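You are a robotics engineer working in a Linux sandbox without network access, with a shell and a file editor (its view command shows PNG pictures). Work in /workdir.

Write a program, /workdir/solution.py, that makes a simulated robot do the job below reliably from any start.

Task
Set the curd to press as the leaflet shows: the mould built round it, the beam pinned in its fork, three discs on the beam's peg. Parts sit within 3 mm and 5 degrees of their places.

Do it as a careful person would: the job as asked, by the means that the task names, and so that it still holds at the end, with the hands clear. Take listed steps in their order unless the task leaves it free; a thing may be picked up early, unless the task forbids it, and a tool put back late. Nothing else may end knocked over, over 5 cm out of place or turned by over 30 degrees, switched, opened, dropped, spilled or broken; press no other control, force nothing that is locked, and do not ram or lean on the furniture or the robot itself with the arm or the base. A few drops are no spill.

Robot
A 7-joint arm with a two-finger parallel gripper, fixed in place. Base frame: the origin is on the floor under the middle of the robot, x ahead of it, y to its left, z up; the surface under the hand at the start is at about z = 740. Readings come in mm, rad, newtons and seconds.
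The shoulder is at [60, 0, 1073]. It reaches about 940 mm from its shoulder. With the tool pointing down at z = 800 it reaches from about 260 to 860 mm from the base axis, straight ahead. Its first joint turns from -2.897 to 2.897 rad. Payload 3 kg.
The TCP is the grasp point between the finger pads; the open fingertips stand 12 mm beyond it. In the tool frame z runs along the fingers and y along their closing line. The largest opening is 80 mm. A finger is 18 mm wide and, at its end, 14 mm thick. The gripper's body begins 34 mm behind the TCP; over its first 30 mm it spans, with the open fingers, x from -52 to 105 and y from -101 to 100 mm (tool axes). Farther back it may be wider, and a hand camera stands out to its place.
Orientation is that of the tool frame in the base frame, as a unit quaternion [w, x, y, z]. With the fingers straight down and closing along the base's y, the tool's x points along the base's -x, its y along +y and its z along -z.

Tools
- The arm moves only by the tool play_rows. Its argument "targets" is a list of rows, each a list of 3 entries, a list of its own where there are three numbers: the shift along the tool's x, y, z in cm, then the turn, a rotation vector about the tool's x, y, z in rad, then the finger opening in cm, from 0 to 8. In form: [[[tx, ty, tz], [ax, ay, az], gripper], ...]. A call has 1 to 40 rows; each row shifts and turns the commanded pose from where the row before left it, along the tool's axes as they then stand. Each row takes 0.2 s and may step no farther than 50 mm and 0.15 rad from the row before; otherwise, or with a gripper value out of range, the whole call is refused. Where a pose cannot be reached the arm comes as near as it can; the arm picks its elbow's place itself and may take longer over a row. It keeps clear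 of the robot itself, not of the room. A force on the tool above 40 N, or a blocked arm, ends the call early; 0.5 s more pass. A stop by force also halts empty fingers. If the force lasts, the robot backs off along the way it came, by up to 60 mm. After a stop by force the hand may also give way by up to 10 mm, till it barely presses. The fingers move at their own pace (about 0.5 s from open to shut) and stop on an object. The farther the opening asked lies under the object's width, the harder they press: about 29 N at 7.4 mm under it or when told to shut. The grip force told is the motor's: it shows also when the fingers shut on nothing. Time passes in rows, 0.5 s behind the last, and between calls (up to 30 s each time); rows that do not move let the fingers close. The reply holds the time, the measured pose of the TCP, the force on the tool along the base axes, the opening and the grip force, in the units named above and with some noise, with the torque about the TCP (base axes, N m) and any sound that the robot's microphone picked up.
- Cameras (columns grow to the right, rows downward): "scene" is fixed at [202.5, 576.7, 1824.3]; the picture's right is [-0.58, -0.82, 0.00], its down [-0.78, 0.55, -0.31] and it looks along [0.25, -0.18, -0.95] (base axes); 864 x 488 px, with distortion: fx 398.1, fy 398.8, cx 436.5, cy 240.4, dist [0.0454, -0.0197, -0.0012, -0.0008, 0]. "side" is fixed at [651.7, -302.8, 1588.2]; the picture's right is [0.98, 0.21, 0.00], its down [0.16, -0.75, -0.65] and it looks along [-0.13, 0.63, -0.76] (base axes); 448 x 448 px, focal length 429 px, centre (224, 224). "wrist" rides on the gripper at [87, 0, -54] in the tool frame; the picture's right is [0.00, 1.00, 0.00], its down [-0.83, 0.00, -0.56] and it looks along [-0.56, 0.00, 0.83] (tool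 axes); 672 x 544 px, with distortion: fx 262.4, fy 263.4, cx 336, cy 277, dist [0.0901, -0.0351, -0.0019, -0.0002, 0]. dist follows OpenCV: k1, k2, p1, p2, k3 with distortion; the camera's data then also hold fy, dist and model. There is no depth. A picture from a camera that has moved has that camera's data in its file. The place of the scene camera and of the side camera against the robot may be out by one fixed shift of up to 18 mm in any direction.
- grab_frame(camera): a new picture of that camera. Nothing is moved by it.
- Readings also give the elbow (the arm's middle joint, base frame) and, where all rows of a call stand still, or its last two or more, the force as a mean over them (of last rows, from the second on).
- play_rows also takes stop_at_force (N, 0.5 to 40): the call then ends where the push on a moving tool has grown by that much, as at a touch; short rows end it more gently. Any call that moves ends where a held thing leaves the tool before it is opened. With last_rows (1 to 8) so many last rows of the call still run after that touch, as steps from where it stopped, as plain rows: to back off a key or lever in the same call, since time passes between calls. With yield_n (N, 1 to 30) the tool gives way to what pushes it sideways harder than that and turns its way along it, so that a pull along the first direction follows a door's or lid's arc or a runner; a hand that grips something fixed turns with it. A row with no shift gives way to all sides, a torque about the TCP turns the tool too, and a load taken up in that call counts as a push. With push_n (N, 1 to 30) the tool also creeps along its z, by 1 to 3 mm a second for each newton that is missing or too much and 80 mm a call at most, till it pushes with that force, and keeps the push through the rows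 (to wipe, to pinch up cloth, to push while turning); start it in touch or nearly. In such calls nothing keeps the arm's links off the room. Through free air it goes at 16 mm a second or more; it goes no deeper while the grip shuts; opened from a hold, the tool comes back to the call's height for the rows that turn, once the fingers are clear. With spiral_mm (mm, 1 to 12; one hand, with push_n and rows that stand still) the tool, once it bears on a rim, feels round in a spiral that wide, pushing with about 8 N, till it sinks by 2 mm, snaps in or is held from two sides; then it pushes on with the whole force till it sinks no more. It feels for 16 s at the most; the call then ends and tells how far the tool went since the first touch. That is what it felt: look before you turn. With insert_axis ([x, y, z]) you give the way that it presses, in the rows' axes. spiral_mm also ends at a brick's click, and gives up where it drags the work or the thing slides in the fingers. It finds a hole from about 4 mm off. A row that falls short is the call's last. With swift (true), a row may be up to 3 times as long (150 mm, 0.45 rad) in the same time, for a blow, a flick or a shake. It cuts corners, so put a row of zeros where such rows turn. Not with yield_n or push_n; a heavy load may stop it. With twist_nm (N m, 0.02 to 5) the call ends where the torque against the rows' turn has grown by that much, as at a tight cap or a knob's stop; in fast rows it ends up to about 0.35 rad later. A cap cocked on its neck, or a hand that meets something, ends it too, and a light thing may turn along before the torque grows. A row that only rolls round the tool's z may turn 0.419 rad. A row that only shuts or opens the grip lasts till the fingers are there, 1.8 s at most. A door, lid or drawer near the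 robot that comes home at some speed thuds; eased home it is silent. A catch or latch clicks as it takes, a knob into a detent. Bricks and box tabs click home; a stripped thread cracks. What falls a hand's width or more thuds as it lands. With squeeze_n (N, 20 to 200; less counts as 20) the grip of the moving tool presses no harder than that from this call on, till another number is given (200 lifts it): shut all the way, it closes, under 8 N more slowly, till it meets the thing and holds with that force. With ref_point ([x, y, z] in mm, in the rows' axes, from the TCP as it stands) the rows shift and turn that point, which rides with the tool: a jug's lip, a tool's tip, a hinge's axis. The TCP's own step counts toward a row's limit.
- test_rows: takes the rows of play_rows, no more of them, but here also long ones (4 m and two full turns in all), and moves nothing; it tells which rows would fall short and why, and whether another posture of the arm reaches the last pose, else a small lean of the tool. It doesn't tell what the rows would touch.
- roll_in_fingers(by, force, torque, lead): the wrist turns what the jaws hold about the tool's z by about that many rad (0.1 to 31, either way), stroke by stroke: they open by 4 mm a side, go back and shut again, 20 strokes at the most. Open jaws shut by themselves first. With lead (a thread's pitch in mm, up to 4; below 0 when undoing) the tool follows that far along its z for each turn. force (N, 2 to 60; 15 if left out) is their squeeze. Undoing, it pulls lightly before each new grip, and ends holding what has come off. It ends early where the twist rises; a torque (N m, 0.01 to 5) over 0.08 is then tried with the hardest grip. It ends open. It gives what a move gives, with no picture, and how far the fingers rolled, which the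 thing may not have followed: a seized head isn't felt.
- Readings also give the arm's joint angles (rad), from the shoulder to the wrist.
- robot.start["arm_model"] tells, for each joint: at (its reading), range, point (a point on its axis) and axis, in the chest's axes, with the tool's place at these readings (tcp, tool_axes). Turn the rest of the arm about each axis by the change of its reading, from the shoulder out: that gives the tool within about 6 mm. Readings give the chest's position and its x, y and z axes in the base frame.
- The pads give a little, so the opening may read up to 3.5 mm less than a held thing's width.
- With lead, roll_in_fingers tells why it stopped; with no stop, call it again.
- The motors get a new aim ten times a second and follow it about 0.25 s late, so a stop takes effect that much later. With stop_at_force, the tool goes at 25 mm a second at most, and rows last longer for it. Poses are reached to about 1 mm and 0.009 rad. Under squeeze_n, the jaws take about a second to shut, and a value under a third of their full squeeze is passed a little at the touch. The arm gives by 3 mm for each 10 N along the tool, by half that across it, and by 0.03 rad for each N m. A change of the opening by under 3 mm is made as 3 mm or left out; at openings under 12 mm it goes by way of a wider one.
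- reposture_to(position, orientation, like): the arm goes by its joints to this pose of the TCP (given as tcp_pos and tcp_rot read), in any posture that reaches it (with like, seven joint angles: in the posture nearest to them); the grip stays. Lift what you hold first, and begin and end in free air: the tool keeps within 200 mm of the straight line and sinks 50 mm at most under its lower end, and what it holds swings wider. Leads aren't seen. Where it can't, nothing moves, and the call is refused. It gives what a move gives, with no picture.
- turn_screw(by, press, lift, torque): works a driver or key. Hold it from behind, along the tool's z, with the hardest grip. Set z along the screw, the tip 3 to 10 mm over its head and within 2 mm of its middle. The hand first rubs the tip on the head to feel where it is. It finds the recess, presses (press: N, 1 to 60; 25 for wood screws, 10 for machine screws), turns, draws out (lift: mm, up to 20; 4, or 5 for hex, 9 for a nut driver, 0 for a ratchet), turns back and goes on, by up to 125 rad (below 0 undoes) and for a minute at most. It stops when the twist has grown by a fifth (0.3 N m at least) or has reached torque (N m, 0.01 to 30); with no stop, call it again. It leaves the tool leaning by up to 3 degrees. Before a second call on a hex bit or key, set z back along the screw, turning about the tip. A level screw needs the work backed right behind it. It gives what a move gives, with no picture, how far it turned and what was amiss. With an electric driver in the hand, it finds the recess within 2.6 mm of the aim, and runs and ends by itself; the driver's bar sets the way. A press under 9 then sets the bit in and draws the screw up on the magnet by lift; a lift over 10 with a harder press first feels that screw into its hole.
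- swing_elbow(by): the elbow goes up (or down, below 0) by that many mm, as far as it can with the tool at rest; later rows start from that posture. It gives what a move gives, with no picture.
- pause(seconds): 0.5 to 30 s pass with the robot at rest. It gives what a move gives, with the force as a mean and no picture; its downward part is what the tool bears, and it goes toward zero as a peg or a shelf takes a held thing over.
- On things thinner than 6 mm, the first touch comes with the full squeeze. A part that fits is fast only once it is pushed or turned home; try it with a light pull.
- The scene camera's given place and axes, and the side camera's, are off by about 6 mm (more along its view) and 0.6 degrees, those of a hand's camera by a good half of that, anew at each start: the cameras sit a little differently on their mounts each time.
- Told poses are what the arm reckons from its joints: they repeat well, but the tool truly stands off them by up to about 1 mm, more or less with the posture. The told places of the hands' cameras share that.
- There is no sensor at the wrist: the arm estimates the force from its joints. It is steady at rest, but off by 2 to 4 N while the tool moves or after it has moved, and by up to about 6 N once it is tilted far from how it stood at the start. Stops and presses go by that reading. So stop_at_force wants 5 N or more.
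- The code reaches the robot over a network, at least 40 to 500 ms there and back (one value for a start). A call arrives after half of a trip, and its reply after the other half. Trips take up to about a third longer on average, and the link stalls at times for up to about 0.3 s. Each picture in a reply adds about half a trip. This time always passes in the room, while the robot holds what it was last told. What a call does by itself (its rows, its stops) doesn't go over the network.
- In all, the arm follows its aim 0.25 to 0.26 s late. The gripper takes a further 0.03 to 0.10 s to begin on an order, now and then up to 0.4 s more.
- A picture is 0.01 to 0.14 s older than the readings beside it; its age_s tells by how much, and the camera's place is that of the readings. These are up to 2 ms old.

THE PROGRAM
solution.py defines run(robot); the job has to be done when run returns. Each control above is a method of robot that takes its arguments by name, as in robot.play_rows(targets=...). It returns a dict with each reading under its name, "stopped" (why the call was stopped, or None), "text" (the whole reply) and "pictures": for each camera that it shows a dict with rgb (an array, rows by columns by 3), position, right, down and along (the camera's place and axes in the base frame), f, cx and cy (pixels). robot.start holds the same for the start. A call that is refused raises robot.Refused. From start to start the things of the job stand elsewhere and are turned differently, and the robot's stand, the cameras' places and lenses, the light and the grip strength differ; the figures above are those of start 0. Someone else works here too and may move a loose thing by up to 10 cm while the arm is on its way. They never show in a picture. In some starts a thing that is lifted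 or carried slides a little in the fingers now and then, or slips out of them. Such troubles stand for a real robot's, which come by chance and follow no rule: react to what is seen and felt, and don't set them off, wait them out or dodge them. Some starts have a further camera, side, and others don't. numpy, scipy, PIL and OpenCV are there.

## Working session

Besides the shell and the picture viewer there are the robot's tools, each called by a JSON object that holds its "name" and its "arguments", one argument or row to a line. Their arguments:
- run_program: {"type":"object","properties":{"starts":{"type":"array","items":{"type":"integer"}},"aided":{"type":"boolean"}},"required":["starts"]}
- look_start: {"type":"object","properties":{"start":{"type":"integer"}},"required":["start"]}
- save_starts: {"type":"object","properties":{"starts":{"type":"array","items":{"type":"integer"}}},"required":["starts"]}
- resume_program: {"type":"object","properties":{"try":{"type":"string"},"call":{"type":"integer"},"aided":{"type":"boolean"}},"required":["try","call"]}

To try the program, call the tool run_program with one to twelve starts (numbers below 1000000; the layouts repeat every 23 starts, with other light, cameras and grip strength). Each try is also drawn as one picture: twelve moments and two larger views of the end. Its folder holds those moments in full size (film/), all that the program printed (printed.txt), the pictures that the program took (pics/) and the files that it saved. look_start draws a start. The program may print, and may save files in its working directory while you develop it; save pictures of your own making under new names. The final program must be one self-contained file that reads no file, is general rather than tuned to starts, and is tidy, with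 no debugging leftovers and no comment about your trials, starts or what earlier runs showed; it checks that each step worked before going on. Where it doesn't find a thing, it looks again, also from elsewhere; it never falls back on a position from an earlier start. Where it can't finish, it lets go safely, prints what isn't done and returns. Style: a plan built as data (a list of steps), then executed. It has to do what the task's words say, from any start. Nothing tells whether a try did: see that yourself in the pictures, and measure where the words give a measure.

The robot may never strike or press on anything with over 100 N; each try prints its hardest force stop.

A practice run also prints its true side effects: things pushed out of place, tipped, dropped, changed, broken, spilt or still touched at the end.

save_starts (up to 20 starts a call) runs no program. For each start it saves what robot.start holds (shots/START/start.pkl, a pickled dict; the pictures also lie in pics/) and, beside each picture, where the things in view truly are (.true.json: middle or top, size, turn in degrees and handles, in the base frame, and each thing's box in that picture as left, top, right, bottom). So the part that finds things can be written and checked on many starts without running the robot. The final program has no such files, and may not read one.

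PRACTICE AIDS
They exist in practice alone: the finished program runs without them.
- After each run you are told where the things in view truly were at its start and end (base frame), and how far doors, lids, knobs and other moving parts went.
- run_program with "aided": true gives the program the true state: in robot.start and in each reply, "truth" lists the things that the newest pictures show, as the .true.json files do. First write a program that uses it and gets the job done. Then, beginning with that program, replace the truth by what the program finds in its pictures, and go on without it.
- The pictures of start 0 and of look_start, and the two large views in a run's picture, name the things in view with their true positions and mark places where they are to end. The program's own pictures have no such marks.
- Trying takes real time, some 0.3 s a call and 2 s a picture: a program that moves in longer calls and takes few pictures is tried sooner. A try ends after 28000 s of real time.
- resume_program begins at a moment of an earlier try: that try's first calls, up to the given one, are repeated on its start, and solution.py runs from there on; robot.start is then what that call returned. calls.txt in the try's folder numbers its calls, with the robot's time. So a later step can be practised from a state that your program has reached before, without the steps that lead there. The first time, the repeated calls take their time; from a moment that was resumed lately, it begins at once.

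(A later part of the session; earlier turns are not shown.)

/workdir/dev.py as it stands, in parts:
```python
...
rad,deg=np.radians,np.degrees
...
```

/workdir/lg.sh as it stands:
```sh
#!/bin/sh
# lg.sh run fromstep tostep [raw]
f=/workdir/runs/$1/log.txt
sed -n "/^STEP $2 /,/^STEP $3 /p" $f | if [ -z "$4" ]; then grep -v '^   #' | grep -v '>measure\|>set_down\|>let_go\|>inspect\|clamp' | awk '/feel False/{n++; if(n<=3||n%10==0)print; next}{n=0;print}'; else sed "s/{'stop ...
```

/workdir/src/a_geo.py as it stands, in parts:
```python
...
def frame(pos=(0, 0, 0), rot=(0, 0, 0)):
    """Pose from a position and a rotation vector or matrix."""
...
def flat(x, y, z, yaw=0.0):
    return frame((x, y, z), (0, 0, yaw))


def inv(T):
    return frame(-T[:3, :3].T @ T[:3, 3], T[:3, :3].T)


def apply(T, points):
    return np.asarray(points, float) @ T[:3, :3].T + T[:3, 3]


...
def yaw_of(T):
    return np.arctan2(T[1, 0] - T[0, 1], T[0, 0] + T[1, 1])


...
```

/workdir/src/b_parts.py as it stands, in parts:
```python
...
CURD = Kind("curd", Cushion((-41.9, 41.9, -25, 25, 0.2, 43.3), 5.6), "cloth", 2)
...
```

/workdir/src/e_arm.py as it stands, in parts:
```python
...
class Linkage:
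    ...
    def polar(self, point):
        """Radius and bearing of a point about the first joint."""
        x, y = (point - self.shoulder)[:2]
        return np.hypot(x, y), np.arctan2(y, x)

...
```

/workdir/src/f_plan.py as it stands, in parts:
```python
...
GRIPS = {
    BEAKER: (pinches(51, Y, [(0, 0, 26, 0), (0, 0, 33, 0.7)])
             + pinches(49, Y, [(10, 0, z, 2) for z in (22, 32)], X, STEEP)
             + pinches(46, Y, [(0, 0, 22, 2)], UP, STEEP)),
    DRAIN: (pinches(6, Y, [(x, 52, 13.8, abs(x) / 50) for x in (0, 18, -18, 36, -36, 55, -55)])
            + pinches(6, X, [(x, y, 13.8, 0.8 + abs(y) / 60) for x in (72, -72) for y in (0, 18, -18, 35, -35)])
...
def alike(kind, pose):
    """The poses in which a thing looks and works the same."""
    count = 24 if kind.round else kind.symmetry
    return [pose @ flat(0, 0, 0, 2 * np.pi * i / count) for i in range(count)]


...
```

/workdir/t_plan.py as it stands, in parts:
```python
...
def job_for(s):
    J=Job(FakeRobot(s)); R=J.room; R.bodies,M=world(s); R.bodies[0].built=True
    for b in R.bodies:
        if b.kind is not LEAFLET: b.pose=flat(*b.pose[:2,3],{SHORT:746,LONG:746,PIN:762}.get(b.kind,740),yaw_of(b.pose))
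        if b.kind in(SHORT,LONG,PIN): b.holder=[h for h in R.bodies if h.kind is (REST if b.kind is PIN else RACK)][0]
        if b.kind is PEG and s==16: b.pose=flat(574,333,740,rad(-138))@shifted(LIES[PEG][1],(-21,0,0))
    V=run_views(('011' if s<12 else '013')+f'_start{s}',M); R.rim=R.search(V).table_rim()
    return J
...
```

{"name": "run_program", "arguments": {
  "starts": [9,5,10,12,13,6],
  "aided": true
}}

```text
start 9: the program ran to its end; ended at 1142 s after 477 calls; force stops 0; side effects: none; picture: runs/023_start9/film.png
truly, at the start (base frame, mm): whey beaker middle [656.0, 344.0, 762.0], turned 115.0 degrees; drain board middle [481.0, 630.0, 752.0], turned 59.0 degrees; short mould board middle [280.0, 381.0, 779.0], turned 54.0 degrees; short mould board middle [250.0, 404.0, 779.0], turned 54.0 degrees; curd bundle middle [840.0, 165.0, 762.0], turned -21.0 degrees; long mould board middle [219.0, 426.0, 776.0], turned 54.0 degrees; long mould board middle [188.0, 449.0, 776.0], turned 54.0 degrees; pressing board middle [783.0, 64.0, 755.0], turned -55.0 degrees; pressing peg middle [739.0, 264.0, 761.0], turned -39.0 degrees; press beam middle [386.0, 185.0, 774.0], turned -44.0 degrees; hinge pin middle [738.0, -22.0, 762.0], turned -45.0 degrees; iron disc middle [725.0, 144.0, 746.0], turned 135.0 degrees; iron disc middle [597.0, 72.0, 746.0], turned -135.0 degrees; iron disc middle [658.0, -93.0, 746.0], turned -97.0 degrees; board rack middle [234.0, 415.0, 750.0], turned 54.0 degrees
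truly, at the end (base frame, mm): whey beaker middle [468.0, 220.0, 768.0], turned 110.0 degrees; drain board middle [526.0, 279.0, 808.0], turned -45.0 degrees; short mould board middle [569.0, 251.0, 835.0], turned 45.0 degrees; short mould board middle [500.0, 321.0, 835.0], turned 45.0 degrees; curd bundle middle [534.0, 287.0, 831.0], turned 135.0 degrees; long mould board middle [557.0, 309.0, 839.0], turned -45.0 degrees; long mould board middle [512.0, 263.0, 839.0], turned -45.0 degrees; pressing board middle [536.0, 287.0, 868.0], turned -45.0 degrees; pressing peg middle [536.0, 286.0, 891.0], turned -25.0 degrees; press beam middle [524.0, 297.0, 947.0], turned -45.0 degrees; hinge pin middle [416.0, 395.0, 925.0], turned -45.0 degrees; iron disc middle [624.0, 198.0, 939.0], turned 180.0 degrees; iron disc middle [624.0, 199.0, 963.0], turned -150.0 degrees; iron disc middle [624.0, 198.0, 951.0], turned -67.0 degrees; pin rest middle [716.0, -2.0, 752.0], turned -45.0 degrees; leaflet middle [814.0, 417.0, 873.0], turned -43.0 degrees
DONE ['0:the beaker is not where it was']

start 5: the program ran to its end; ended at 1495 s after 571 calls; force stops 0; side effects: none; picture: runs/023_start5/film.png
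truly, at the start (base frame, mm): whey beaker middle [703.0, 408.0, 762.0], turned -59.0 degrees; drain board middle [384.0, 748.0, 752.0], turned -15.0 degrees; short mould board middle [267.0, 587.0, 779.0], turned 44.0 degrees; short mould board middle [241.0, 615.0, 779.0], turned 44.0 degrees; curd bundle middle [805.0, 314.0, 762.0], turned -78.0 degrees; long mould board middle [214.0, 642.0, 776.0], turned 44.0 degrees; long mould board middle [188.0, 669.0, 776.0], turned 44.0 degrees; pressing board middle [741.0, 527.0, 755.0], turned 163.0 degrees; pressing peg middle [795.0, 167.0, 761.0], turned -77.0 degrees; press beam middle [417.0, 380.0, 774.0], turned -38.0 degrees; hinge pin middle [731.0, 247.0, 762.0], turned -45.0 degrees; iron disc middle [562.0, 610.0, 746.0], turned 112.0 degrees; iron disc middle [609.0, 321.0, 746.0], turned 102.0 degrees; iron disc middle [650.0, 139.0, 746.0], turned 107.0 degrees
truly, at the end (base frame, mm): whey beaker middle [468.0, 433.0, 772.0], turned 19.0 degrees; drain board middle [384.0, 748.0, 752.0], turned -15.0 degrees; short mould board middle [267.0, 587.0, 779.0], turned 44.0 degrees; short mould board middle [241.0, 615.0, 779.0], turned 44.0 degrees; curd bundle middle [805.0, 313.0, 762.0], turned -82.0 degrees; long mould board middle [214.0, 642.0, 776.0], turned 44.0 degrees; long mould board middle [188.0, 669.0, 776.0], turned 44.0 degrees; pressing board middle [728.0, 582.0, 755.0], turned 160.0 degrees; pressing peg middle [795.0, 167.0, 761.0], turned -77.0 degrees; press beam middle [417.0, 380.0, 774.0], turned -38.0 degrees; hinge pin middle [708.0, 224.0, 758.0], turned -41.0 degrees; iron disc middle [70.0, 715.0, 746.0], turned 157.0 degrees; iron disc middle [609.0, 321.0, 746.0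], turned 102.0 degrees; iron disc middle [650.0, 139.0, 746.0], turned 107.0 degrees; pin rest middle [707.0, 265.0, 752.0], turned -47.0 degrees; board rack middle [228.0, 628.0, 750.0], turned 44.0 degrees
STOPPED 0 the beaker is not where it was ['0:it slipped out of the fingers', '0:the beaker is not where it was', '0:the beaker is not where it was', '0:the beaker is not where it was', '0:the beaker is not where it was', '0:the beaker is not where it was', '0:the beaker is not where it was']

start 10: the program ran to its end; ended at 1007 s after 325 calls; force stops 0; side effects: none; picture: runs/023_start10/film.png
truly, at the start (base frame, mm): whey beaker middle [592.0, 489.0, 762.0], turned 1.0 degrees; drain board middle [316.0, 849.0, 752.0], turned -172.0 degrees; short mould board middle [161.0, 705.0, 779.0], turned 36.0 degrees; short mould board middle [138.0, 736.0, 779.0], turned 36.0 degrees; curd bundle middle [484.0, 743.0, 762.0], turned -106.0 degrees; long mould board middle [116.0, 766.0, 776.0], turned 36.0 degrees; long mould board middle [93.0, 797.0, 776.0], turned 36.0 degrees; pressing board middle [600.0, 633.0, 755.0], turned -141.0 degrees; pressing peg middle [662.0, 531.0, 761.0], turned -39.0 degrees; press beam middle [320.0, 475.0, 774.0], turned -37.0 degrees; hinge pin middle [698.0, 307.0, 762.0], turned -35.0 degrees; iron disc middle [471.0, 323.0, 746.0], turned -122.0 degrees; iron disc middle [570.0, 240.0, 746.0], turned -165.0 degrees; iron disc middle [681.0, 178.0, 746.0], turned 115.0 degrees
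truly, at the end (base frame, mm): whey beaker middle [397.0, 503.0, 768.0], turned 64.0 degrees; drain board middle [456.0, 562.0, 808.0], turned -45.0 degrees; short mould board middle [429.0, 604.0, 835.0], turned 45.0 degrees; short mould board middle [499.0, 535.0, 835.0], turned 45.0 degrees; curd bundle middle [531.0, 719.0, 765.0], turned -132.0 degrees; long mould board middle [116.0, 766.0, 776.0], turned 37.0 degrees; long mould board middle [93.0, 796.0, 776.0], turned 37.0 degrees; pressing board middle [823.0, 215.0, 755.0], turned 150.0 degrees; pressing peg middle [662.0, 531.0, 761.0], turned -39.0 degrees; press beam middle [320.0, 475.0, 774.0], turned -37.0 degrees; hinge pin middle [698.0, 307.0, 762.0], turned -35.0 degrees; iron disc middle [471.0, 323.0, 746.0], turned -122.0 degrees; iron disc middle [570.0, 240.0, 746.0], turned -165.0 degrees; iron disc middle [681.0, 178.0, 746.0], turned 115.0 degrees
STOPPED 4 there is no way to grip the curd ['-1:there is no way to grip the curd', '-1:there is no way to grip the curd', '-1:there is no way to grip the curd', '-1:there is no way to grip the curd', '-1:there is no way to grip the curd', '-1:there is no way to grip the curd', '-1:there is no way to grip the curd', '-1:there is no way to grip the curd', '-1:there is no way to grip the curd', '4:there is no way to grip the curd', '4:there is no way to grip the curd', '4:there is no way to grip the curd']

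start 12: the program ran to its end; ended at 1224 s after 568 calls; force stops 0; side effects: none; picture: runs/023_start12/film.png
truly, at the start (base frame, mm): whey beaker middle [487.0, 557.0, 762.0], turned 179.0 degrees; drain board middle [245.0, 775.0, 752.0], turned 30.0 degrees; short mould board middle [108.0, 650.0, 779.0], turned 48.0 degrees; short mould board middle [80.0, 675.0, 779.0], turned 48.0 degrees; curd bundle middle [497.0, 358.0, 762.0], turned 80.0 degrees; long mould board middle [52.0, 701.0, 776.0], turned 48.0 degrees; long mould board middle [23.0, 726.0, 776.0], turned 48.0 degrees; pressing board middle [791.0, 361.0, 755.0], turned 2.0 degrees; pressing peg middle [563.0, 480.0, 761.0], turned 69.0 degrees; press beam middle [228.0, 430.0, 774.0], turned -46.0 degrees; hinge pin middle [618.0, 259.0, 762.0], turned -41.0 degrees; iron disc middle [421.0, 260.0, 746.0], turned -73.0 degrees; iron disc middle [673.0, 85.0, 746.0], turned -101.0 degrees; iron disc middle [561.0, 141.0, 746.0], turned -49.0 degrees; pin rest middle [594.0, 278.0, 752.0], turned -41.0 degrees
truly, at the end (base frame, mm): whey beaker middle [327.0, 433.0, 768.0], turned -166.0 degrees; drain board middle [385.0, 491.0, 808.0], turned -45.0 degrees; short mould board middle [358.0, 534.0, 835.0], turned 45.0 degrees; short mould board middle [427.0, 465.0, 835.0], turned 45.0 degrees; curd bundle middle [392.0, 501.0, 831.0], turned 135.0 degrees; long mould board middle [415.0, 522.0, 839.0], turned 135.0 degrees; long mould board middle [370.0, 477.0, 839.0], turned 135.0 degrees; pressing board middle [392.0, 500.0, 868.0], turned -45.0 degrees; pressing peg middle [391.0, 500.0, 891.0], turned 111.0 degrees; press beam middle [382.0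, 510.0, 947.0], turned -45.0 degrees; hinge pin middle [274.0, 607.0, 925.0], turned -45.0 degrees; iron disc middle [482.0, 411.0, 939.0], turned -58.0 degrees; iron disc middle [481.0, 411.0, 951.0], turned -71.0 degrees; iron disc middle [481.0, 411.0, 963.0], turned -19.0 degrees; pin rest middle [594.0, 278.0, 752.0], turned -41.0 degrees
DONE ['4:it slipped out of the fingers', '7:it slipped out of the fingers', '8:it slipped out of the fingers']

start 13: the program ran to its end; ended at 1056 s after 446 calls; force stops 0; side effects: none; picture: runs/023_start13/film.png
truly, at the start (base frame, mm): whey beaker middle [547.0, 462.0, 762.0], turned -28.0 degrees; drain board middle [355.0, 685.0, 752.0], turned -38.0 degrees; short mould board middle [230.0, 560.0, 779.0], turned 78.0 degrees; short mould board middle [193.0, 568.0, 779.0], turned 78.0 degrees; curd bundle middle [587.0, 224.0, 762.0], turned -63.0 degrees; long mould board middle [156.0, 576.0, 776.0], turned 78.0 degrees; long mould board middle [119.0, 584.0, 776.0], turned 78.0 degrees; pressing board middle [820.0, 120.0, 755.0], turned -79.0 degrees; pressing peg middle [495.0, 190.0, 761.0], turned -57.0 degrees; press beam middle [293.0, 278.0, 774.0], turned -43.0 degrees; hinge pin middle [688.0, 85.0, 762.0], turned -38.0 degrees; iron disc middle [686.0, 327.0, 746.0], turned 95.0 degrees; iron disc middle [744.0, -42.0, 746.0], turned -157.0 degrees; iron disc middle [613.0, -17.0, 746.0], turned 76.0 degrees; pin rest middle [663.0, 102.0, 752.0], turned -38.0 degrees
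truly, at the end (base frame, mm): whey beaker middle [397.0, 291.0, 768.0], turned -28.0 degrees; drain board middle [456.0, 349.0, 808.0], turned -45.0 degrees; short mould board middle [498.0, 322.0, 835.0], turned 45.0 degrees; short mould board middle [429.0, 392.0, 835.0], turned 45.0 degrees; curd bundle middle [464.0, 357.0, 831.0], turned 135.0 degrees; long mould board middle [486.0, 380.0, 839.0], turned -45.0 degrees; long mould board middle [441.0, 335.0, 839.0], turned -45.0 degrees; pressing board middle [464.0, 358.0, 868.0], turned -45.0 degrees; pressing peg middle [464.0, 357.0, 891.0], turned -56.0 degrees; press beam middle [453.0, 368.0, 947.0], turned -45.0 degrees; hinge pin middle [345.0, 465.0, 925.0], turned -45.0 degrees; iron disc middle [553.0, 268.0, 963.0], turned 140.0 degrees; iron disc middle [553.0, 268.0, 951.0], turned -127.0 degrees; iron disc middle [553.0, 269.0, 939.0], turned 91.0 degrees; pin rest middle [663.0, 102.0, 752.0], turned -38.0 degrees; leaflet middle [760.0, 518.0, 873.0], turned -41.0 degrees
DONE []

start 6: the program ran to its end; ended at 1127 s after 485 calls; force stops 0; side effects: none; picture: runs/023_start6/film.png
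truly, at the start (base frame, mm): whey beaker middle [473.0, 628.0, 762.0], turned -26.0 degrees; drain board middle [348.0, 818.0, 752.0], turned -64.0 degrees; short mould board middle [172.0, 654.0, 779.0], turned 20.0 degrees; short mould board middle [159.0, 690.0, 779.0], turned 20.0 degrees; curd bundle middle [642.0, 463.0, 762.0], turned 158.0 degrees; long mould board middle [146.0, 726.0, 776.0], turned 20.0 degrees; long mould board middle [133.0, 761.0, 776.0], turned 20.0 degrees; pressing board middle [823.0, 359.0, 755.0], turned -33.0 degrees; pressing peg middle [592.0, 583.0, 761.0], turned -89.0 degrees; press beam middle [376.0, 353.0, 774.0], turned -43.0 degrees; hinge pin middle [715.0, 265.0, 762.0], turned -47.0 degrees; iron disc middle [740.0, 118.0, 746.0], turned 169.0 degrees; iron disc middle [547.0, 203.0, 746.0], turned 5.0 degrees; iron disc middle [525.0, 339.0, 746.0], turned -163.0 degrees
truly, at the end (base frame, mm): whey beaker middle [397.0, 432.0, 768.0], turned -8.0 degrees; drain board middle [456.0, 491.0, 808.0], turned -45.0 degrees; short mould board middle [499.0, 464.0, 835.0], turned 45.0 degrees; short mould board middle [430.0, 534.0, 835.0], turned 45.0 degrees; curd bundle middle [464.0, 500.0, 831.0], turned 135.0 degrees; long mould board middle [487.0, 521.0, 839.0], turned 135.0 degrees; long mould board middle [442.0, 476.0, 839.0], turned 135.0 degrees; pressing board middle [465.0, 498.0, 868.0], turned 135.0 degrees; pressing peg middle [465.0, 498.0, 891.0], turned 105.0 degrees; press beam middle [453.0, 509.0, 947.0], turned -45.0 degrees; hinge pin middle [345.0, 607.0, 925.0], turned -45.0 degrees; iron disc middle [553.0, 411.0, 951.0], turned -160.0 degrees; iron disc middle [553.0, 411.0, 963.0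], turned -8.0 degrees; iron disc middle [553.0, 411.0, 939.0], turned -120.0 degrees; pin rest middle [694.0, 286.0, 752.0], turned -47.0 degrees; leaflet middle [811.0, 637.0, 873.0], turned -39.0 degrees
DONE ['11:the disc is not where it was']
```

```bash
cd /workdir && grep -v '^   #' runs/023_start5/log.txt | cut -c1-200 | head -150
```

```text
SURVEY ['press', 'leafl', 'beam', 'drain', 'board', 'short', 'short', 'long ', 'long ', 'pin r', 'hinge', 'press', 'curd', 'beake', 'disc', 'disc', 'disc', 'press'] lost []
 >in_the_way
 <in_the_way [('drain board', np.float64(4.0)), ('curd', inf), ('disc', inf)]
 >detour drain board 
 <detour drain board none None
 >detour curd 
 <detour curd none None
 >drag curd
 >drag curd  
 <drag [780.1 350.1 798.8 yaw 0.0 tilt 14.3] [-55.44  22.95   0.  ]
 >measure curd 
 <measure [805.2 314.7 740.0 yaw 101.8 tilt 0.0] ev 0.91
 >recover
 >find curd  
 >fallen curd 
 <fallen 0.95 [805.1 313.6 740.0 yaw 98.0 tilt 0.0]
 <find True [805.1 313.6 740.0 yaw 98.0 tilt 0.0]
 >detour disc 
 <detour disc none None
 >drag disc
 >drag disc  
 <drag [554.7 616.7 769.6 yaw -135.0 tilt 18.9] [ 63.65 -63.63   0.  ]
 >measure disc 
 <measure [561.4 610.1 740.1 yaw 0.0 tilt 0.0] ev 0.86
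 >recover
 >find disc  
    TRUTH iron disc [625.0, 546.0, 746.0] 112.0 0
 >fallen disc 
 <fallen 0.90 [624.6 546.1 740.0 yaw -0.0 tilt 0.0]
 <find True [624.6 546.1 740.0 yaw -0.0 tilt 0.0]
 >in_the_way
 <in_the_way [('drain board', np.float64(4.0)), ('disc', inf)]
 >detour drain board 
 <detour drain board none None
 >detour disc 
 <detour disc cost 2.6 grip [ 0.  0. 17.] lean -0 open 63.0 [69.3 714.4 740.0 yaw 90.0 tilt 0.0]
 >take disc 
 >measure disc 
 <measure [624.7 546.2 740.0 yaw 45.0 tilt 0.0] ev 0.83
    TRUTH pressing board [728.0, 582.0, 755.0] 160.0 0
 >measure disc 
 <measure [624.7 546.2 740.0 yaw 45.0 tilt 0.0] ev 0.00
 >set_down   
    TRUTH iron disc [625.0, 546.0, 840.0] 112.0 0
 check_hand True 1.12 still 1.12 change (0.2 -0.1 0.1 | -0.0 -0.0 -0.0) skew@tool (0.0 0.0 0.0 | 0.0 0.0 0.0)
    TRUTH iron disc [69.0, 713.0, 844.0] 157.0 0
 check_hand True 1.09 still 1.09 change (0.0 -0.0 -0.0 | -0.0 -0.0 0.0) skew@tool (0.0 0.0 0.0 | 0.0 0.0 0.0)
    TRUTH iron disc [69.0, 714.0, 762.0] 157.0 0
 check_hand True 1.11 still 1.11 change (0.0 -0.0 -0.0 | -0.0 -0.0 0.0) skew@tool (0.0 0.0 0.0 | 0.0 0.0 0.0)
  feel False part [-481.3 -175.7 -0.5 yaw 135.0 tilt 0.2]
  feel False part [-481.4 -175.6 -0.5 yaw 134.8 tilt 0.2]
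 >let_go
 >in_the_way
 <in_the_way [('drain board', np.float64(4.0))]
 >detour drain board 
 <detour drain board none None
STEP 0 beaker into its recess after call 102
 direct cost 0.0 grip [ 0.    0.   39.21] lean -8 open 61.0
 >take beaker 
    TRUTH iron disc [70.0, 715.0, 746.0] 157.0 0
 >measure beaker 
 <measure [703.4 408.2 740.2 yaw 21.1 tilt 0.0] ev 0.93
 >measure beaker 
 <measure [703.4 408.2 740.1 yaw 21.1 tilt 0.0] ev 0.92
 >set_down   
    TRUTH whey beaker [703.0, 408.0, 857.0] -59.0 0
 check_hand True 1.14 still 1.14 change (0.1 -0.0 0.4 | -0.0 -0.1 0.0) skew@tool (0.0 0.0 0.0 | 0.0 0.0 0.0)
    TRUTH whey beaker [468.0, 432.0, 852.0] -35.0 0
 check_hand True 1.17 still 1.17 change (0.0 -0.0 0.1 | -0.0 -0.0 0.0) skew@tool (0.0 0.0 0.0 | 0.0 0.0 0.0)
 TROUBLE it slipped out of the fingers
 >recover
 >find beaker  
    TRUTH whey beaker [456.0, 436.0, 774.0] -17.0 68
 >fallen beaker 
 <fallen 0.33 [469.1 422.5 775.7 yaw 134.0 tilt 84.5]
 >fallen beaker 
 <fallen 0.40 [435.5 425.4 778.1 yaw 34.0 tilt 83.7]
 <find True [435.5 425.4 778.1 yaw 34.0 tilt 83.7]
 direct none
 >detour beaker 
 <detour beaker cost 2.0 grip [-3.07  0.   22.  ] lean -13 open 59.0 [722.4 54.4 761.7 yaw 0.0 tilt 84.5]
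 >take beaker 
 >measure beaker 
 TROUBLE the beaker is not where it was
 >recover
 >find beaker  
 >fallen beaker 
 <fallen 0.36 [467.8 421.2 773.8 yaw 129.3 tilt 77.9]
 >fallen beaker 
 <fallen 0.44 [467.1 423.2 774.7 yaw 130.0 tilt 84.5]
 <find True [467.1 423.2 774.7 yaw 130.0 tilt 84.5]
 direct none
 >detour beaker 
 <detour beaker none None
 >drag beaker
 >drag beaker  
 <drag [440.5 454.8 818.3 yaw 0.0 tilt 0.0] [-60.    -0.01   0.  ]
 >measure beaker 
 <measure [465.5 422.9 774.7 yaw 127.6 tilt 84.5] ev 0.53
 >recover
 >find beaker  
 >fallen beaker 
 <fallen 0.31 [430.1 426.5 775.7 yaw 20.7 tilt 84.5]
 >fallen beaker 
 <fallen 0.46 [467.1 422.1 774.7 yaw 130.0 tilt 84.5]
 <find True [467.1 422.1 774.7 yaw 130.0 tilt 84.5]
 direct none
 >detour beaker 
 <detour beaker none None
 >drag beaker
 >drag beaker  
 <drag [440.6 453.8 818.3 yaw 0.0 tilt 0.0] [-60.    -0.01   0.  ]
 >measure beaker 
 TROUBLE the beaker is not where it was
 >recover
 >find beaker  
 >fallen beaker 
 <fallen 0.37 [467.4 419.8 774.3 yaw 128.5 tilt 78.7]
 >fallen beaker 
 <fallen 0.43 [467.6 422.9 774.7 yaw 131.6 tilt 84.5]
 <find True [467.6 422.9 774.7 yaw 131.6 tilt 84.5]
 direct none
 >detour beaker 
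 <detour beaker none None
 >drag beaker
 >drag beaker  
 <drag [440.2 453.8 818.3 yaw 0.0 tilt 0.0] [-60.    -0.01   0.  ]
 >measure beaker 
 <measure [465.5 421.7 774.7 yaw 126.1 tilt 84.5] ev 0.47
 >recover
 >find beaker  
    TRUTH whey beaker [459.0, 434.0, 774.0] -18.0 70
 >fallen beaker 
 <fallen 0.35 [438.1 417.1 774.1 yaw 33.4 tilt 82.9]
 >fallen beaker 
 <fallen 0.48 [469.2 419.8 775.7 yaw 129.7 tilt 84.5]
 <find True [469.2 419.8 775.7 yaw 129.7 tilt 84.5]
 direct none
 >detour beaker 
 <detour beaker none None
 >drag beaker
 >drag beaker  
 <drag [442.8 451.5 819.3 yaw 0.0 tilt 0.0] [-60.    -0.01   0.  ]
 >measure beaker 
 <measure [467.3 418.6 775.7 yaw 125.9 tilt 84.5] ev 0.52
 >recover
 >find beaker  
    TRUTH whey beaker [468.0, 433.0, 772.0] 19.0 12
 >fallen beaker 
 <fallen 0.44 [464.8 432.6 754.0 yaw 0.0 tilt 0.0]
```

```bash
cd /workdir && grep -v '^   #' runs/023_start10/log.txt | cut -c1-200 | head -60
```

```text
SURVEY ['press', 'leafl', 'beam', 'drain', 'board', 'short', 'short', 'long ', 'long ', 'pin r', 'hinge', 'press', 'curd', 'beake', 'disc', 'disc', 'disc', 'press'] lost []
 >in_the_way
 <in_the_way [('drain board', np.float64(4.2)), ('curd', inf), ('pressing board', inf)]
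 >detour drain board 
 <detour drain board none None
 >detour curd 
 <detour curd none None
 >drag curd
 >drag curd  
 <drag [494.4 707.9 802.9 yaw 150.7 tilt 23.7] [ 42.41 -42.44   0.  ]
 >measure curd 
 <measure [484.1 743.3 740.1 yaw 73.8 tilt 0.0] ev 0.80
 >recover
 >find curd  
 >fallen curd 
 <fallen 0.68 [527.9 721.8 744.0 yaw 47.7 tilt 10.6]
 >fallen curd 
 <fallen 0.65 [536.9 722.0 740.0 yaw 45.0 tilt 0.0]
 <find True [527.9 721.8 744.0 yaw 47.7 tilt 10.6]
 >detour pressing board 
 <detour pressing board cost 2.5 grip [ 0.    0.   29.15] lean 16 open 38.0 [823.0 215.0 740.0 yaw 150.0 tilt 0.0]
 >take pressing board 
 >measure pressing board 
 <measure [600.4 632.6 739.9 yaw -140.7 tilt 0.0] ev 0.87
 >measure pressing board 
 <measure [600.2 632.7 739.8 yaw -140.6 tilt 0.0] ev 0.84
 >set_down   
    TRUTH pressing board [600.0, 632.0, 850.0] -141.0 0
 check_hand True 1.09 still 1.09 change (0.2 -0.3 0.1 | -0.0 0.0 -0.0) skew@tool (0.0 0.0 0.0 | 0.0 0.0 0.0)
    TRUTH pressing board [822.0, 214.0, 852.0] 150.0 1
    TRUTH clamp disc [1022.0, 32.0, 749.0] -45.0 0
 check_hand True 1.05 still 1.05 change (0.0 -0.0 0.1 | -0.0 0.0 0.0) skew@tool (0.0 0.0 0.0 | 0.0 0.0 0.0)
    TRUTH pressing board [822.0, 215.0, 771.0] 150.0 0
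 check_hand True 1.06 still 1.06 change (0.1 0.0 -0.0 | -0.0 0.0 -0.0) skew@tool (0.0 0.0 0.0 | 0.0 0.0 0.0)
  feel False part [504.6 4.3 -0.2 yaw -165.0 tilt 0.2]
  feel True part [504.6 4.6 -0.3 yaw -165.1 tilt 0.3]
 >let_go
 >in_the_way
 <in_the_way [('drain board', np.float64(4.2)), ('curd', inf)]
 >detour drain board 
 <detour drain board none None
 >detour curd 
 <detour curd none None
 >drag curd
 >drag curd  
 <drag False
 TROUBLE there is no way to grip the curd
 >recover
 >in_the_way
 <in_the_way [('drain board', np.float64(4.2)), ('curd', inf)]
 >detour drain board 
 <detour drain board none None
 >detour curd 
 <detour curd none None
 >drag curd
 >drag curd  
 <drag False
 TROUBLE there is no way to grip the curd
 >recover
 >in_the_way
```

```bash
cd /workdir && W=260 ./lg.sh 023_start5 0 1 raw | sed -n 14,45p; grep -n "curd" runs/023_start10/log.txt | grep TRUTH; sed -n '/>drag curd/,/>find curd/p' runs/023_start10/log.txt | head -22 | cut -c1-260
```

```text
   #110 picture 35
 >measure beaker 
 <measure [703.4 408.2 740.1 yaw 21.1 tilt 0.0] ev 0.92
   #111 t333 play 2  -> [703.1 408.3 802.1] F[ 0.3 -1.3  0.8] w61.1 g0 
   #112 t335 play 8 S7 -> [703.4 408.3 780. ] F[ 1.8 -0.5  0.7] w61.1 g0 
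   #113 t337 play 3 {'squeeze_n': 20} -> [703.4 408.3 779.9] F[ 1.8 -0.4  0.8] w50.2 g19 
   #114 t339 play 6  -> [703.4 408.4 799.6] F[ 1.9 -1.5 -1.5] w50.2 g19 
 >set_down   
   #115 t341 play 9  -> [702.9 408.6 874.8] F[ 0.4  0.  -1. ] w50.2 g19 
   #116 t342 swin 0 {'by': 200} -> [702.9 408.6 874.8] F[ 0.5  0.  -0.9] w50.2 g19 {'out of reach, approached as far as the arm can': 'row 1'}
   #117 picture 36
    TRUTH whey beaker [703.0, 408.0, 857.0] -59.0 0
 check_hand True 1.14 still 1.14 change (0.1 -0.0 0.4 | -0.0 -0.1 0.0) skew@tool (0.0 0.0 0.0 | 0.0 0.0 0.0)
   #118 t346 play 13  -> [468.1 432.2 870.2] F[ 0.9 -1.1  1.9] w50.2 g19 
   #119 picture 37
    TRUTH whey beaker [468.0, 432.0, 852.0] -35.0 0
 check_hand True 1.17 still 1.17 change (0.0 -0.0 0.1 | -0.0 -0.0 0.0) skew@tool (0.0 0.0 0.0 | 0.0 0.0 0.0)
   #120 t348 play 5  -> [468.1 433.3 804.9] F[ 0.  -1.4 -0.7] w35.3 g0 stop 5: the held thing left the tool; cp is now the measured one
 TROUBLE it slipped out of the fingers
 >recover
   #121 t349 play 3  -> [468.2 433.3 804.7] F[-0.1 -0.6 -0.5] w45.3 g0 
   #122 t352 play 8  -> [468.  432.9 850. ] F[ 1.5 -0.5 -2. ] w45.3 g0 
   #123 t353 play 3  -> [468.1 432.9 850. ] F[ 1.6 -0.6 -2. ] w80.0 g0 
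 >find beaker  
   #124 t361 play 37  -> [520.1 466.6 961.2] F[ 2.4 -1.9  0.7] w80.0 g0 
   #125 picture 38
    TRUTH whey beaker [456.0, 436.0, 774.0] -17.0 68
   #126 t365 play 13  -> [527.4 412.6 961.2] F[-0.1 -2.3  0.8] w80.0 g0 
   #127 picture 39
   #128 t369 play 14  -> [483.  372.7 960.6] F[ 0.9 -2.1  1.7] w80.0 g0 
   #129 picture 40
   #130 t372 play 14  -> [425.5 387.9 961.1] F[ 0.6 -0.4  0.7] w80.0 g0 
 >drag curd
 >drag curd  
 <drag [494.4 707.9 802.9 yaw 150.7 tilt 23.7] [ 42.41 -42.44   0.  ]
   #32 t106 play 22  -> [494.7 707.4 874.2] F[ 1.1 -0.7  2.9] w80.0 g0 
   #33 picture 15
 >measure curd 
 <measure [484.1 743.3 740.1 yaw 73.8 tilt 0.0] ev 0.80
   #34 t109 play 3  -> [494.8 707.3 874.2] F[ 1.1 -0.7  2.9] w0.0 g18 
   #35 t111 play 5  -> [494.9 708.9 808.2] F[ 1.  -0.8  1.9] w0.0 g18 
   #36 t112 play 2  -> [494.3 708.3 808.8] F[-0.5 -1.6  1.8] w0.0 g19 
   #37 t116 play 12 {'stop_at_force': 5.0} -> [494.5 708.9 801.8] F[-1.3 -1.3  3.2] w0.0 g19 stopped in row 11: F 
   #38 t117 play 2  -> [494.7 708.9 801.7] F[-3.  -3.4  8.9] w0.0 g18 
   #39 t121 play 15 {'stop_at_force': 14} -> [536.2 665.5 795. ] F[ 2.3 -1.8  1. ] w0.0 g18 
 >recover
   #40 t122 play 3  -> [536.2 665.5 795. ] F[ 2.3 -1.8  1.1] w0.0 g18 
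   #41 t126 play 12  -> [536.7 666.6 869.4] F[ 0.4 -0.7  0.7] w0.0 g18 
   #42 t128 play 3  -> [536.7 666.6 869.3] F[ 0.4 -0.7  0.6] w80.0 g0 
 >find curd  
 >drag curd
 >drag curd  
 <drag False
 TROUBLE there is no way to grip the curd
```

View /workdir/runs/023_start10/film.png

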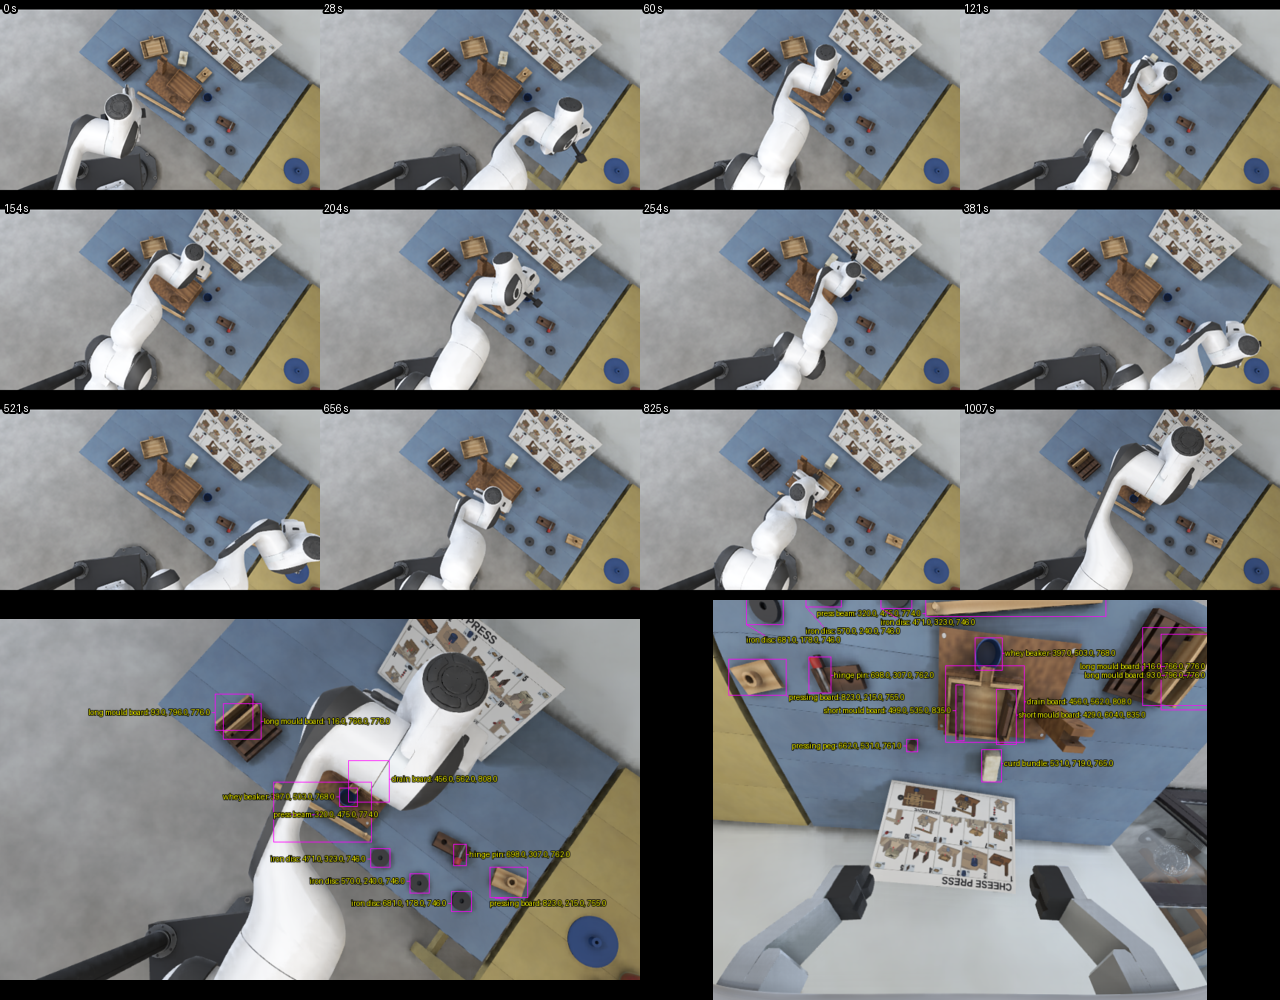

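```bash
cd /workdir && cat t_seq.py; sed -n '/>drag curd/,/>find curd/p' runs/023_start5/log.txt | head -16 | cut -c1-200; sed -n '/>drag disc/,/>find disc/p' runs/023_start5/log.txt | head -16 | cut -c1-200; grep -h -A1 '<drag' runs/02[012]*/log.txt | cut -c1-150 | head -30; grep -H '^ >drag [a-z ]*[a-z]$' runs/02[012]*/log.txt | sort | uniq -c
```

```text
from t_plan import *
import random
def sim(s,jitter=0):
    J=job_for(s); R=J.room; P=J.planner; out=[]; t0=time.time(); rng=np.random.default_rng(s+jitter)
    here=[R.arm.tool]
    def way(a,b,*setting):
        try: P.route(a,b,*setting)
        except Trouble: out.append('NOROUTE')
    def do(body,m,goal):
        way(here[0],raised(m.pick,90),80,R.bodies,None)
        setting=(0,R.others(body),(body.shape,inv(m.grip.pose)))
        a=P.clear_above(raised(m.pick,20),*setting); b=P.clear_above(raised(goal@m.grip.pose,40),*setting)
        way(a,b,*setting); body.pose=body.goal=goal; body.holder=None; here[0]=P.clear_above(raised(goal@m.grip.pose,30),80,R.bodies)
    def aside(body,limit):
        m=J.detour(body,limit)
        if m.grip: out.append('%s>%s'%(body.kind.name,desc(m))); do(body,m,m.goal); body.parked=True; return True
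        if np.isinf(limit):
            tool,shift=P.drag(body,R.others(body),lambda T:R.on_table(T[:3,3],40))
            if tool is None: raise Trouble('no way '+body.kind.name)
            out.append('DRAG %s %.0f'%(body.kind.name,np.linalg.norm(shift))); way(here[0],raised(tool,70),80,R.bodies,None); body.pose=shifted(body.pose,shift); return True
    J.put_aside=lambda b,limit=np.inf: aside(b,limit)
    try:
        for _ in range(4):
            if J.make_way(): break
        out.append('|')
        for step in PLAN:
            for k in range(5):
                body,m=J.direct(step,R.bodies)
                if (not m.grip or m.cost>AWKWARD+2 and not body.parked) and aside(body,m.cost-2): continue
                if m.cost>4: out.append('%s %s'%(body.kind.name,desc(m)))
                do(body,m,m.goal); body.built=step; R.bodies=R.others(body)+[body]; break
            else: raise Trouble('loop')
    except Trouble as t: out.append('FAIL '+str(t))
    print(s,'%.0fs'%(time.time()-t0),'; '.join(out),flush=True)
if __name__=='__main__':
    for s in map(int,sys.argv[1:]): sim(s)
 >drag curd
 >drag curd  
 <drag [780.1 350.1 798.8 yaw 0.0 tilt 14.3] [-55.44  22.95   0.  ]
   #32 t101 play 21  -> [780.2 350.1 868.8] F[-1.7 -0.5  1.4] w80.0 g0 
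   #33 picture 15
 >measure curd 
 <measure [805.2 314.7 740.0 yaw 101.8 tilt 0.0] ev 0.91
   #34 t103 play 3  -> [780.2 350.2 869.2] F[-1.7 -0.4  1.4] w0.0 g30 
   #35 t105 play 5  -> [779.8 350.5 804.7] F[1.2 1.3 1.4] w0.0 g29 
   #36 t108 play 12 {'stop_at_force': 5.0} -> [780.2 350.9 798.1] F[ 1.3 -0.5  2. ] w0.0 g30 stopped in row 10: F 
   #37 t109 play 2  -> [780.2 351.  798.1] F[-1.6 -1.9  8. ] w0.0 g30 
   #38 t112 play 15 {'stop_at_force': 14} -> [724.8 373.1 791.3] F[ 1.5 -2.3  0.4] w0.0 g30 
 >recover
   #39 t114 play 3  -> [724.8 372.8 791.1] F[ 1.7 -2.3  0.4] w0.0 g30 
   #40 t116 play 10  -> [724.4 372.9 851.3] F[ 0.9 -1.6  0.3] w0.0 g30 
   #41 t118 play 3  -> [724.4 372.9 851.3] F[ 0.9 -1.7  0.2] w79.7 g0 
 >drag disc
 >drag disc  
 <drag [554.7 616.7 769.6 yaw -135.0 tilt 18.9] [ 63.65 -63.63   0.  ]
   #56 t164 play 27  -> [554.9 617.4 839. ] F[ 1.  -0.6  3. ] w79.7 g0 
   #57 picture 22
 >measure disc 
 <measure [561.4 610.1 740.1 yaw 0.0 tilt 0.0] ev 0.86
   #58 t166 play 3  -> [555.  617.4 839.5] F[ 1.  -0.5  2.6] w0.0 g30 
   #59 t168 play 5  -> [554.6 616.9 776.4] F[ 1.  -0.5  1.4] w0.0 g30 
   #60 t171 play 13 {'stop_at_force': 5.0} -> [555.  617.1 768.2] F[1.6 0.3 1.2] w0.0 g31 stopped in row 13: F 
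   #61 t172 play 2  -> [555.7 617.6 768.2] F[ 0.2 -1.1  7.7] w0.0 g30 
   #62 t177 play 23 {'stop_at_force': 14} -> [619.6 554.3 768.2] F[-0.2  0.8 12.6] w0.0 g31 
 >recover
   #63 t179 play 3  -> [619.6 554.3 768.2] F[-0.2  0.7 12.3] w0.0 g30 
   #64 t182 play 14  -> [618.9 552.4 852.6] F[-0.4  0.8 -0.2] w0.0 g30 
   #65 t183 play 2  -> [619.5 554.3 857.4] F[-0.7 -0.1  0.5] w0.0 g30 
 <drag [495.3 707.4 802.8 yaw 150.7 tilt 23.7] [ 42.4  -42.45   0.  ]
   #32 t108 play 23  -> [494.5 707.7 874. ] F[ 1.  -0.7  2.9] w80.0 g0 
--
 <drag [555.6 617.3 769.7 yaw -135.0 tilt 18.9] [ 63.66 -63.62   0.  ]
   #32 t102 play 24  -> [555.7 616.7 840. ] F[ 1.4 -1.4  2.4] w80.0 g0 
--
 <drag [741.9 528.0 786.6 yaw 67.5 tilt 28.6] [  0.03 -90.     0.  ]
   #636 t1602 play 22  -> [741.1 527.6 855.7] F[1.  1.2 0. ] w79.7 g0 
--
 <drag False
 TROUBLE there is no way to grip the disc
--
 <drag False
 TROUBLE there is no way to grip the disc
--
 <drag False
 TROUBLE there is no way to grip the disc
--
 <drag False
 TROUBLE there is no way to grip the disc
--
 <drag False
 TROUBLE there is no way to grip the disc
--
 <drag False
 TROUBLE there is no way to grip the disc
--
 <drag False
 TROUBLE there is no way to grip the disc
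--
      1 runs/021_start10/log.txt: >drag curd
     11 runs/021_start5/log.txt: >drag disc
      1 runs/021_start5/log.txt: >drag pressing board
```

```bash
cd /workdir && cat t_plan.py; (./py t_seq.py 5 16 > /tmp/a.txt & ./py t_seq.py 10 21 > /tmp/b.txt; wait; cat /tmp/a.txt /tmp/b.txt); sed -n '/>drag curd/,/<find/p' runs/021_start10/log.txt | grep -v picture | head -40 | cut -c1-200
```

```text
from dev import *
class FakeRobot:
    def __init__(s,i): s.start=pickle.load(open(f'/workdir/shots/{i}/start.pkl','rb'))
def job_for(s):
    J=Job(FakeRobot(s)); R=J.room; R.bodies,M=world(s); R.bodies[0].built=True
    for b in R.bodies:
        if b.kind is not LEAFLET: b.pose=flat(*b.pose[:2,3],{SHORT:746,LONG:746,PIN:762}.get(b.kind,740),yaw_of(b.pose))
        if b.kind in(SHORT,LONG,PIN): b.holder=[h for h in R.bodies if h.kind is (REST if b.kind is PIN else RACK)][0]
        if b.kind is PEG and s==16: b.pose=flat(574,333,740,rad(-138))@shifted(LIES[PEG][1],(-21,0,0))
    V=run_views(('011' if s<12 else '013')+f'_start{s}',M); R.rim=R.search(V).table_rim()
    return J
def desc(m): return 'inf' if m.grip is None else '%.1f(l%d r%d %s)'%(m.cost,round(deg(np.arcsin(m.pick[2,0]))),round(deg(np.linalg.norm(offset(m.pick,m.source@m.grip.pose)[3:]))),m.grip.pose[:3,3].round().astype(int))
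if __name__=='__main__':
  for s in map(int,sys.argv[1:]):
    J=job_for(s); R=J.room; out=[]; t0=time.time()
    for b,c in J.in_the_way():
        m=J.detour(b); out.append('%s %.1f -> %s to %s'%(b.kind.name,c,desc(m),m.grip and apply(inv(R.bodies[0].pose),m.goal[:3,3])[:2].round()))
    print(s,'%.0fs'%(time.time()-t0),cv2.minAreaRect(R.rim)[1],' | '.join(out),flush=True)
5 120s DRAG curd 60; pressing board>2.4(l35 r0 [ 0  0 30]); DRAG disc 90; disc>2.7(l0 r0 [ 0  0 17]); |; drain board 4.0(l25 r6 [ 26 -52  29])
16 85s |; DRAG pressing peg 60
10 112s DRAG curd 60; pressing board>2.3(l25 r0 [ 0  0 30]); |; drain board 4.2(l25 r6 [36 52 29]); curd 6.8(l16 r0 [-10   0  43])
21 95s DRAG drain board 60; |; drain board 4.3(l25 r0 [ 72 -35  29])
 >drag curd
 >drag curd  
 <drag [495.3 707.4 802.8 yaw 150.7 tilt 23.7] [ 42.4  -42.45   0.  ]
   #32 t108 play 23  -> [494.5 707.7 874. ] F[ 1.  -0.7  2.9] w80.0 g0 
 >measure curd 
 <measure [485.1 743.2 740.1 yaw 73.6 tilt 0.0] ev 0.78
   #34 t110 play 3  -> [494.6 707.6 874. ] F[ 0.9 -0.7  2.9] w0.0 g18 
   #35 t112 play 5  -> [495.4 708.  808.6] F[-0.8 -2.8  1. ] w0.0 g19 
   #36 t115 play 12 {'stop_at_force': 5.0} -> [495.7 708.4 801.9] F[ 0.2 -0.7  4.2] w0.0 g18 stopped in row 10: F 
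   #37 t116 play 2  -> [496.1 708.7 801.6] F[-1.9 -2.4  8.8] w0.0 g18 
   #38 t120 play 16 {'stop_at_force': 14} -> [537.3 666.2 794.8] F[ 2.5 -2.5  0.9] w0.0 g18 
 >recover
   #39 t122 play 3  -> [537.3 666.2 794.8] F[ 2.5 -2.5  0.9] w0.0 g18 
   #40 t126 play 12  -> [537.  666.  869.3] F[ 0.7 -0.9  0.3] w0.0 g18 
   #41 t128 play 3  -> [537.1 666.  869.1] F[ 0.7 -0.8  0.2] w80.0 g0 
 >find curd  
   #42 t137 play 40  -> [363.8 462.2 969.6] F[ 2.7 -1.9  1. ] w80.0 g0 
   #43 t140 play 11  -> [511.1 686.5 969.9] F[ 1.2 -1.   2.6] w80.0 g0 
   #45 t144 play 16  -> [426.7 716.8 988.3] F[ 2.1 -0.2  1.5] w80.0 g0 
   #46 t146 swin 0 {'by': 200} -> [427.  716.9 989.1] F[ 3.3 -0.2  1.6] w80.0 g0 {'out of reach, approached as far as the arm can': 'row 1'}
   #48 t154 play 31  -> [567.3 608.3 943.9] F[ 2.3 -2.   1.9] w80.0 g0 
   #50 t158 play 14  -> [471.  616.9 944. ] F[ 1.9 -0.8  1.2] w80.0 g0 
   #51 t160 swin 0 {'by': 200} -> [470.8 617.  944.2] F[ 1.5 -1.8  0.8] w80.0 g0 {'out of reach, approached as far as the arm can': 'row 1'}
   #53 t163 play 12  -> [429.4 672.8 944.8] F[ 4.2 -2.2  0.9] w80.0 g0 
 >fallen curd 
 <fallen 0.95 [492.8 736.6 740.1 yaw 70.2 tilt 0.0]
 <find True [492.8 736.6 740.1 yaw 70.2 tilt 0.0]
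```

```bash
cd /workdir && cat > /tmp/sk.py <<'E'
from t_plan import *
for s in map(int,sys.argv[1:]):
    J=job_for(s); R=J.room; P=J.planner
    body=[b for b in R.bodies if b.kind is CURD][0]; L=P.linkage
    print(s,'curd',body.pose[:3,3].round(),'polar',np.round(L.polar(body.pose[:3,3])[0]),deg(L.polar(body.pose[:3,3])[1]).round(),'yaw',deg(yaw_of(body.pose)).round(),'in press',apply(inv(R.bodies[0].pose),body.pose[:3,3]).round())
    for sk in (0,10,-10,20,-20,30,-30):
        best=(np.inf,)
        for g in GRIPS[CURD]:
            c=g.pose[:3,3]*(1,1,0)
            pose=frame(c)@flat(0,0,0,rad(sk))@frame(-c)@g.pose
            w=50/np.cos(rad(sk))+18*abs(np.tan(rad(sk)))
            for T in alike(CURD,body.pose):
                cost=g.cost+P.cost(T@pose,min(80,w+10),R.bodies)
                if cost<best[0]: best=(round(cost,2),g.pose[:3,3].round(),deg(np.arcsin((T@pose)[2,0])).round())
        print('   skew',sk,best)
E
./py /tmp/sk.py 5 10
```

```text
5 curd [807. 315. 740.] polar 810.0 23.0 yaw 101.0 in press [322.  61.   0.]
   skew 0 (inf,)
   skew 10 (inf,)
   skew -10 (np.float64(1.91), array([ 0.,  0., 31.]), np.float64(25.0))
   skew 20 (inf,)
   skew -20 (np.float64(1.37), array([ 0.,  0., 31.]), np.float64(25.0))
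   skew 30 (np.float64(2.68), array([ 0.,  0., 38.]), np.float64(25.0))
   skew -30 (np.float64(1.19), array([ 0.,  0., 30.]), np.float64(-16.0))
10 curd [486. 743. 740.] polar 857.0 60.0 yaw 76.0 in press [-108.  139.    0.]
   skew 0 (inf,)
   skew 10 (inf,)
   skew -10 (inf,)
   skew 20 (inf,)
   skew -20 (inf,)
   skew 30 (np.float64(4.95), array([ 0.,  0., 44.]), np.float64(45.0))
   skew -30 (inf,)
```

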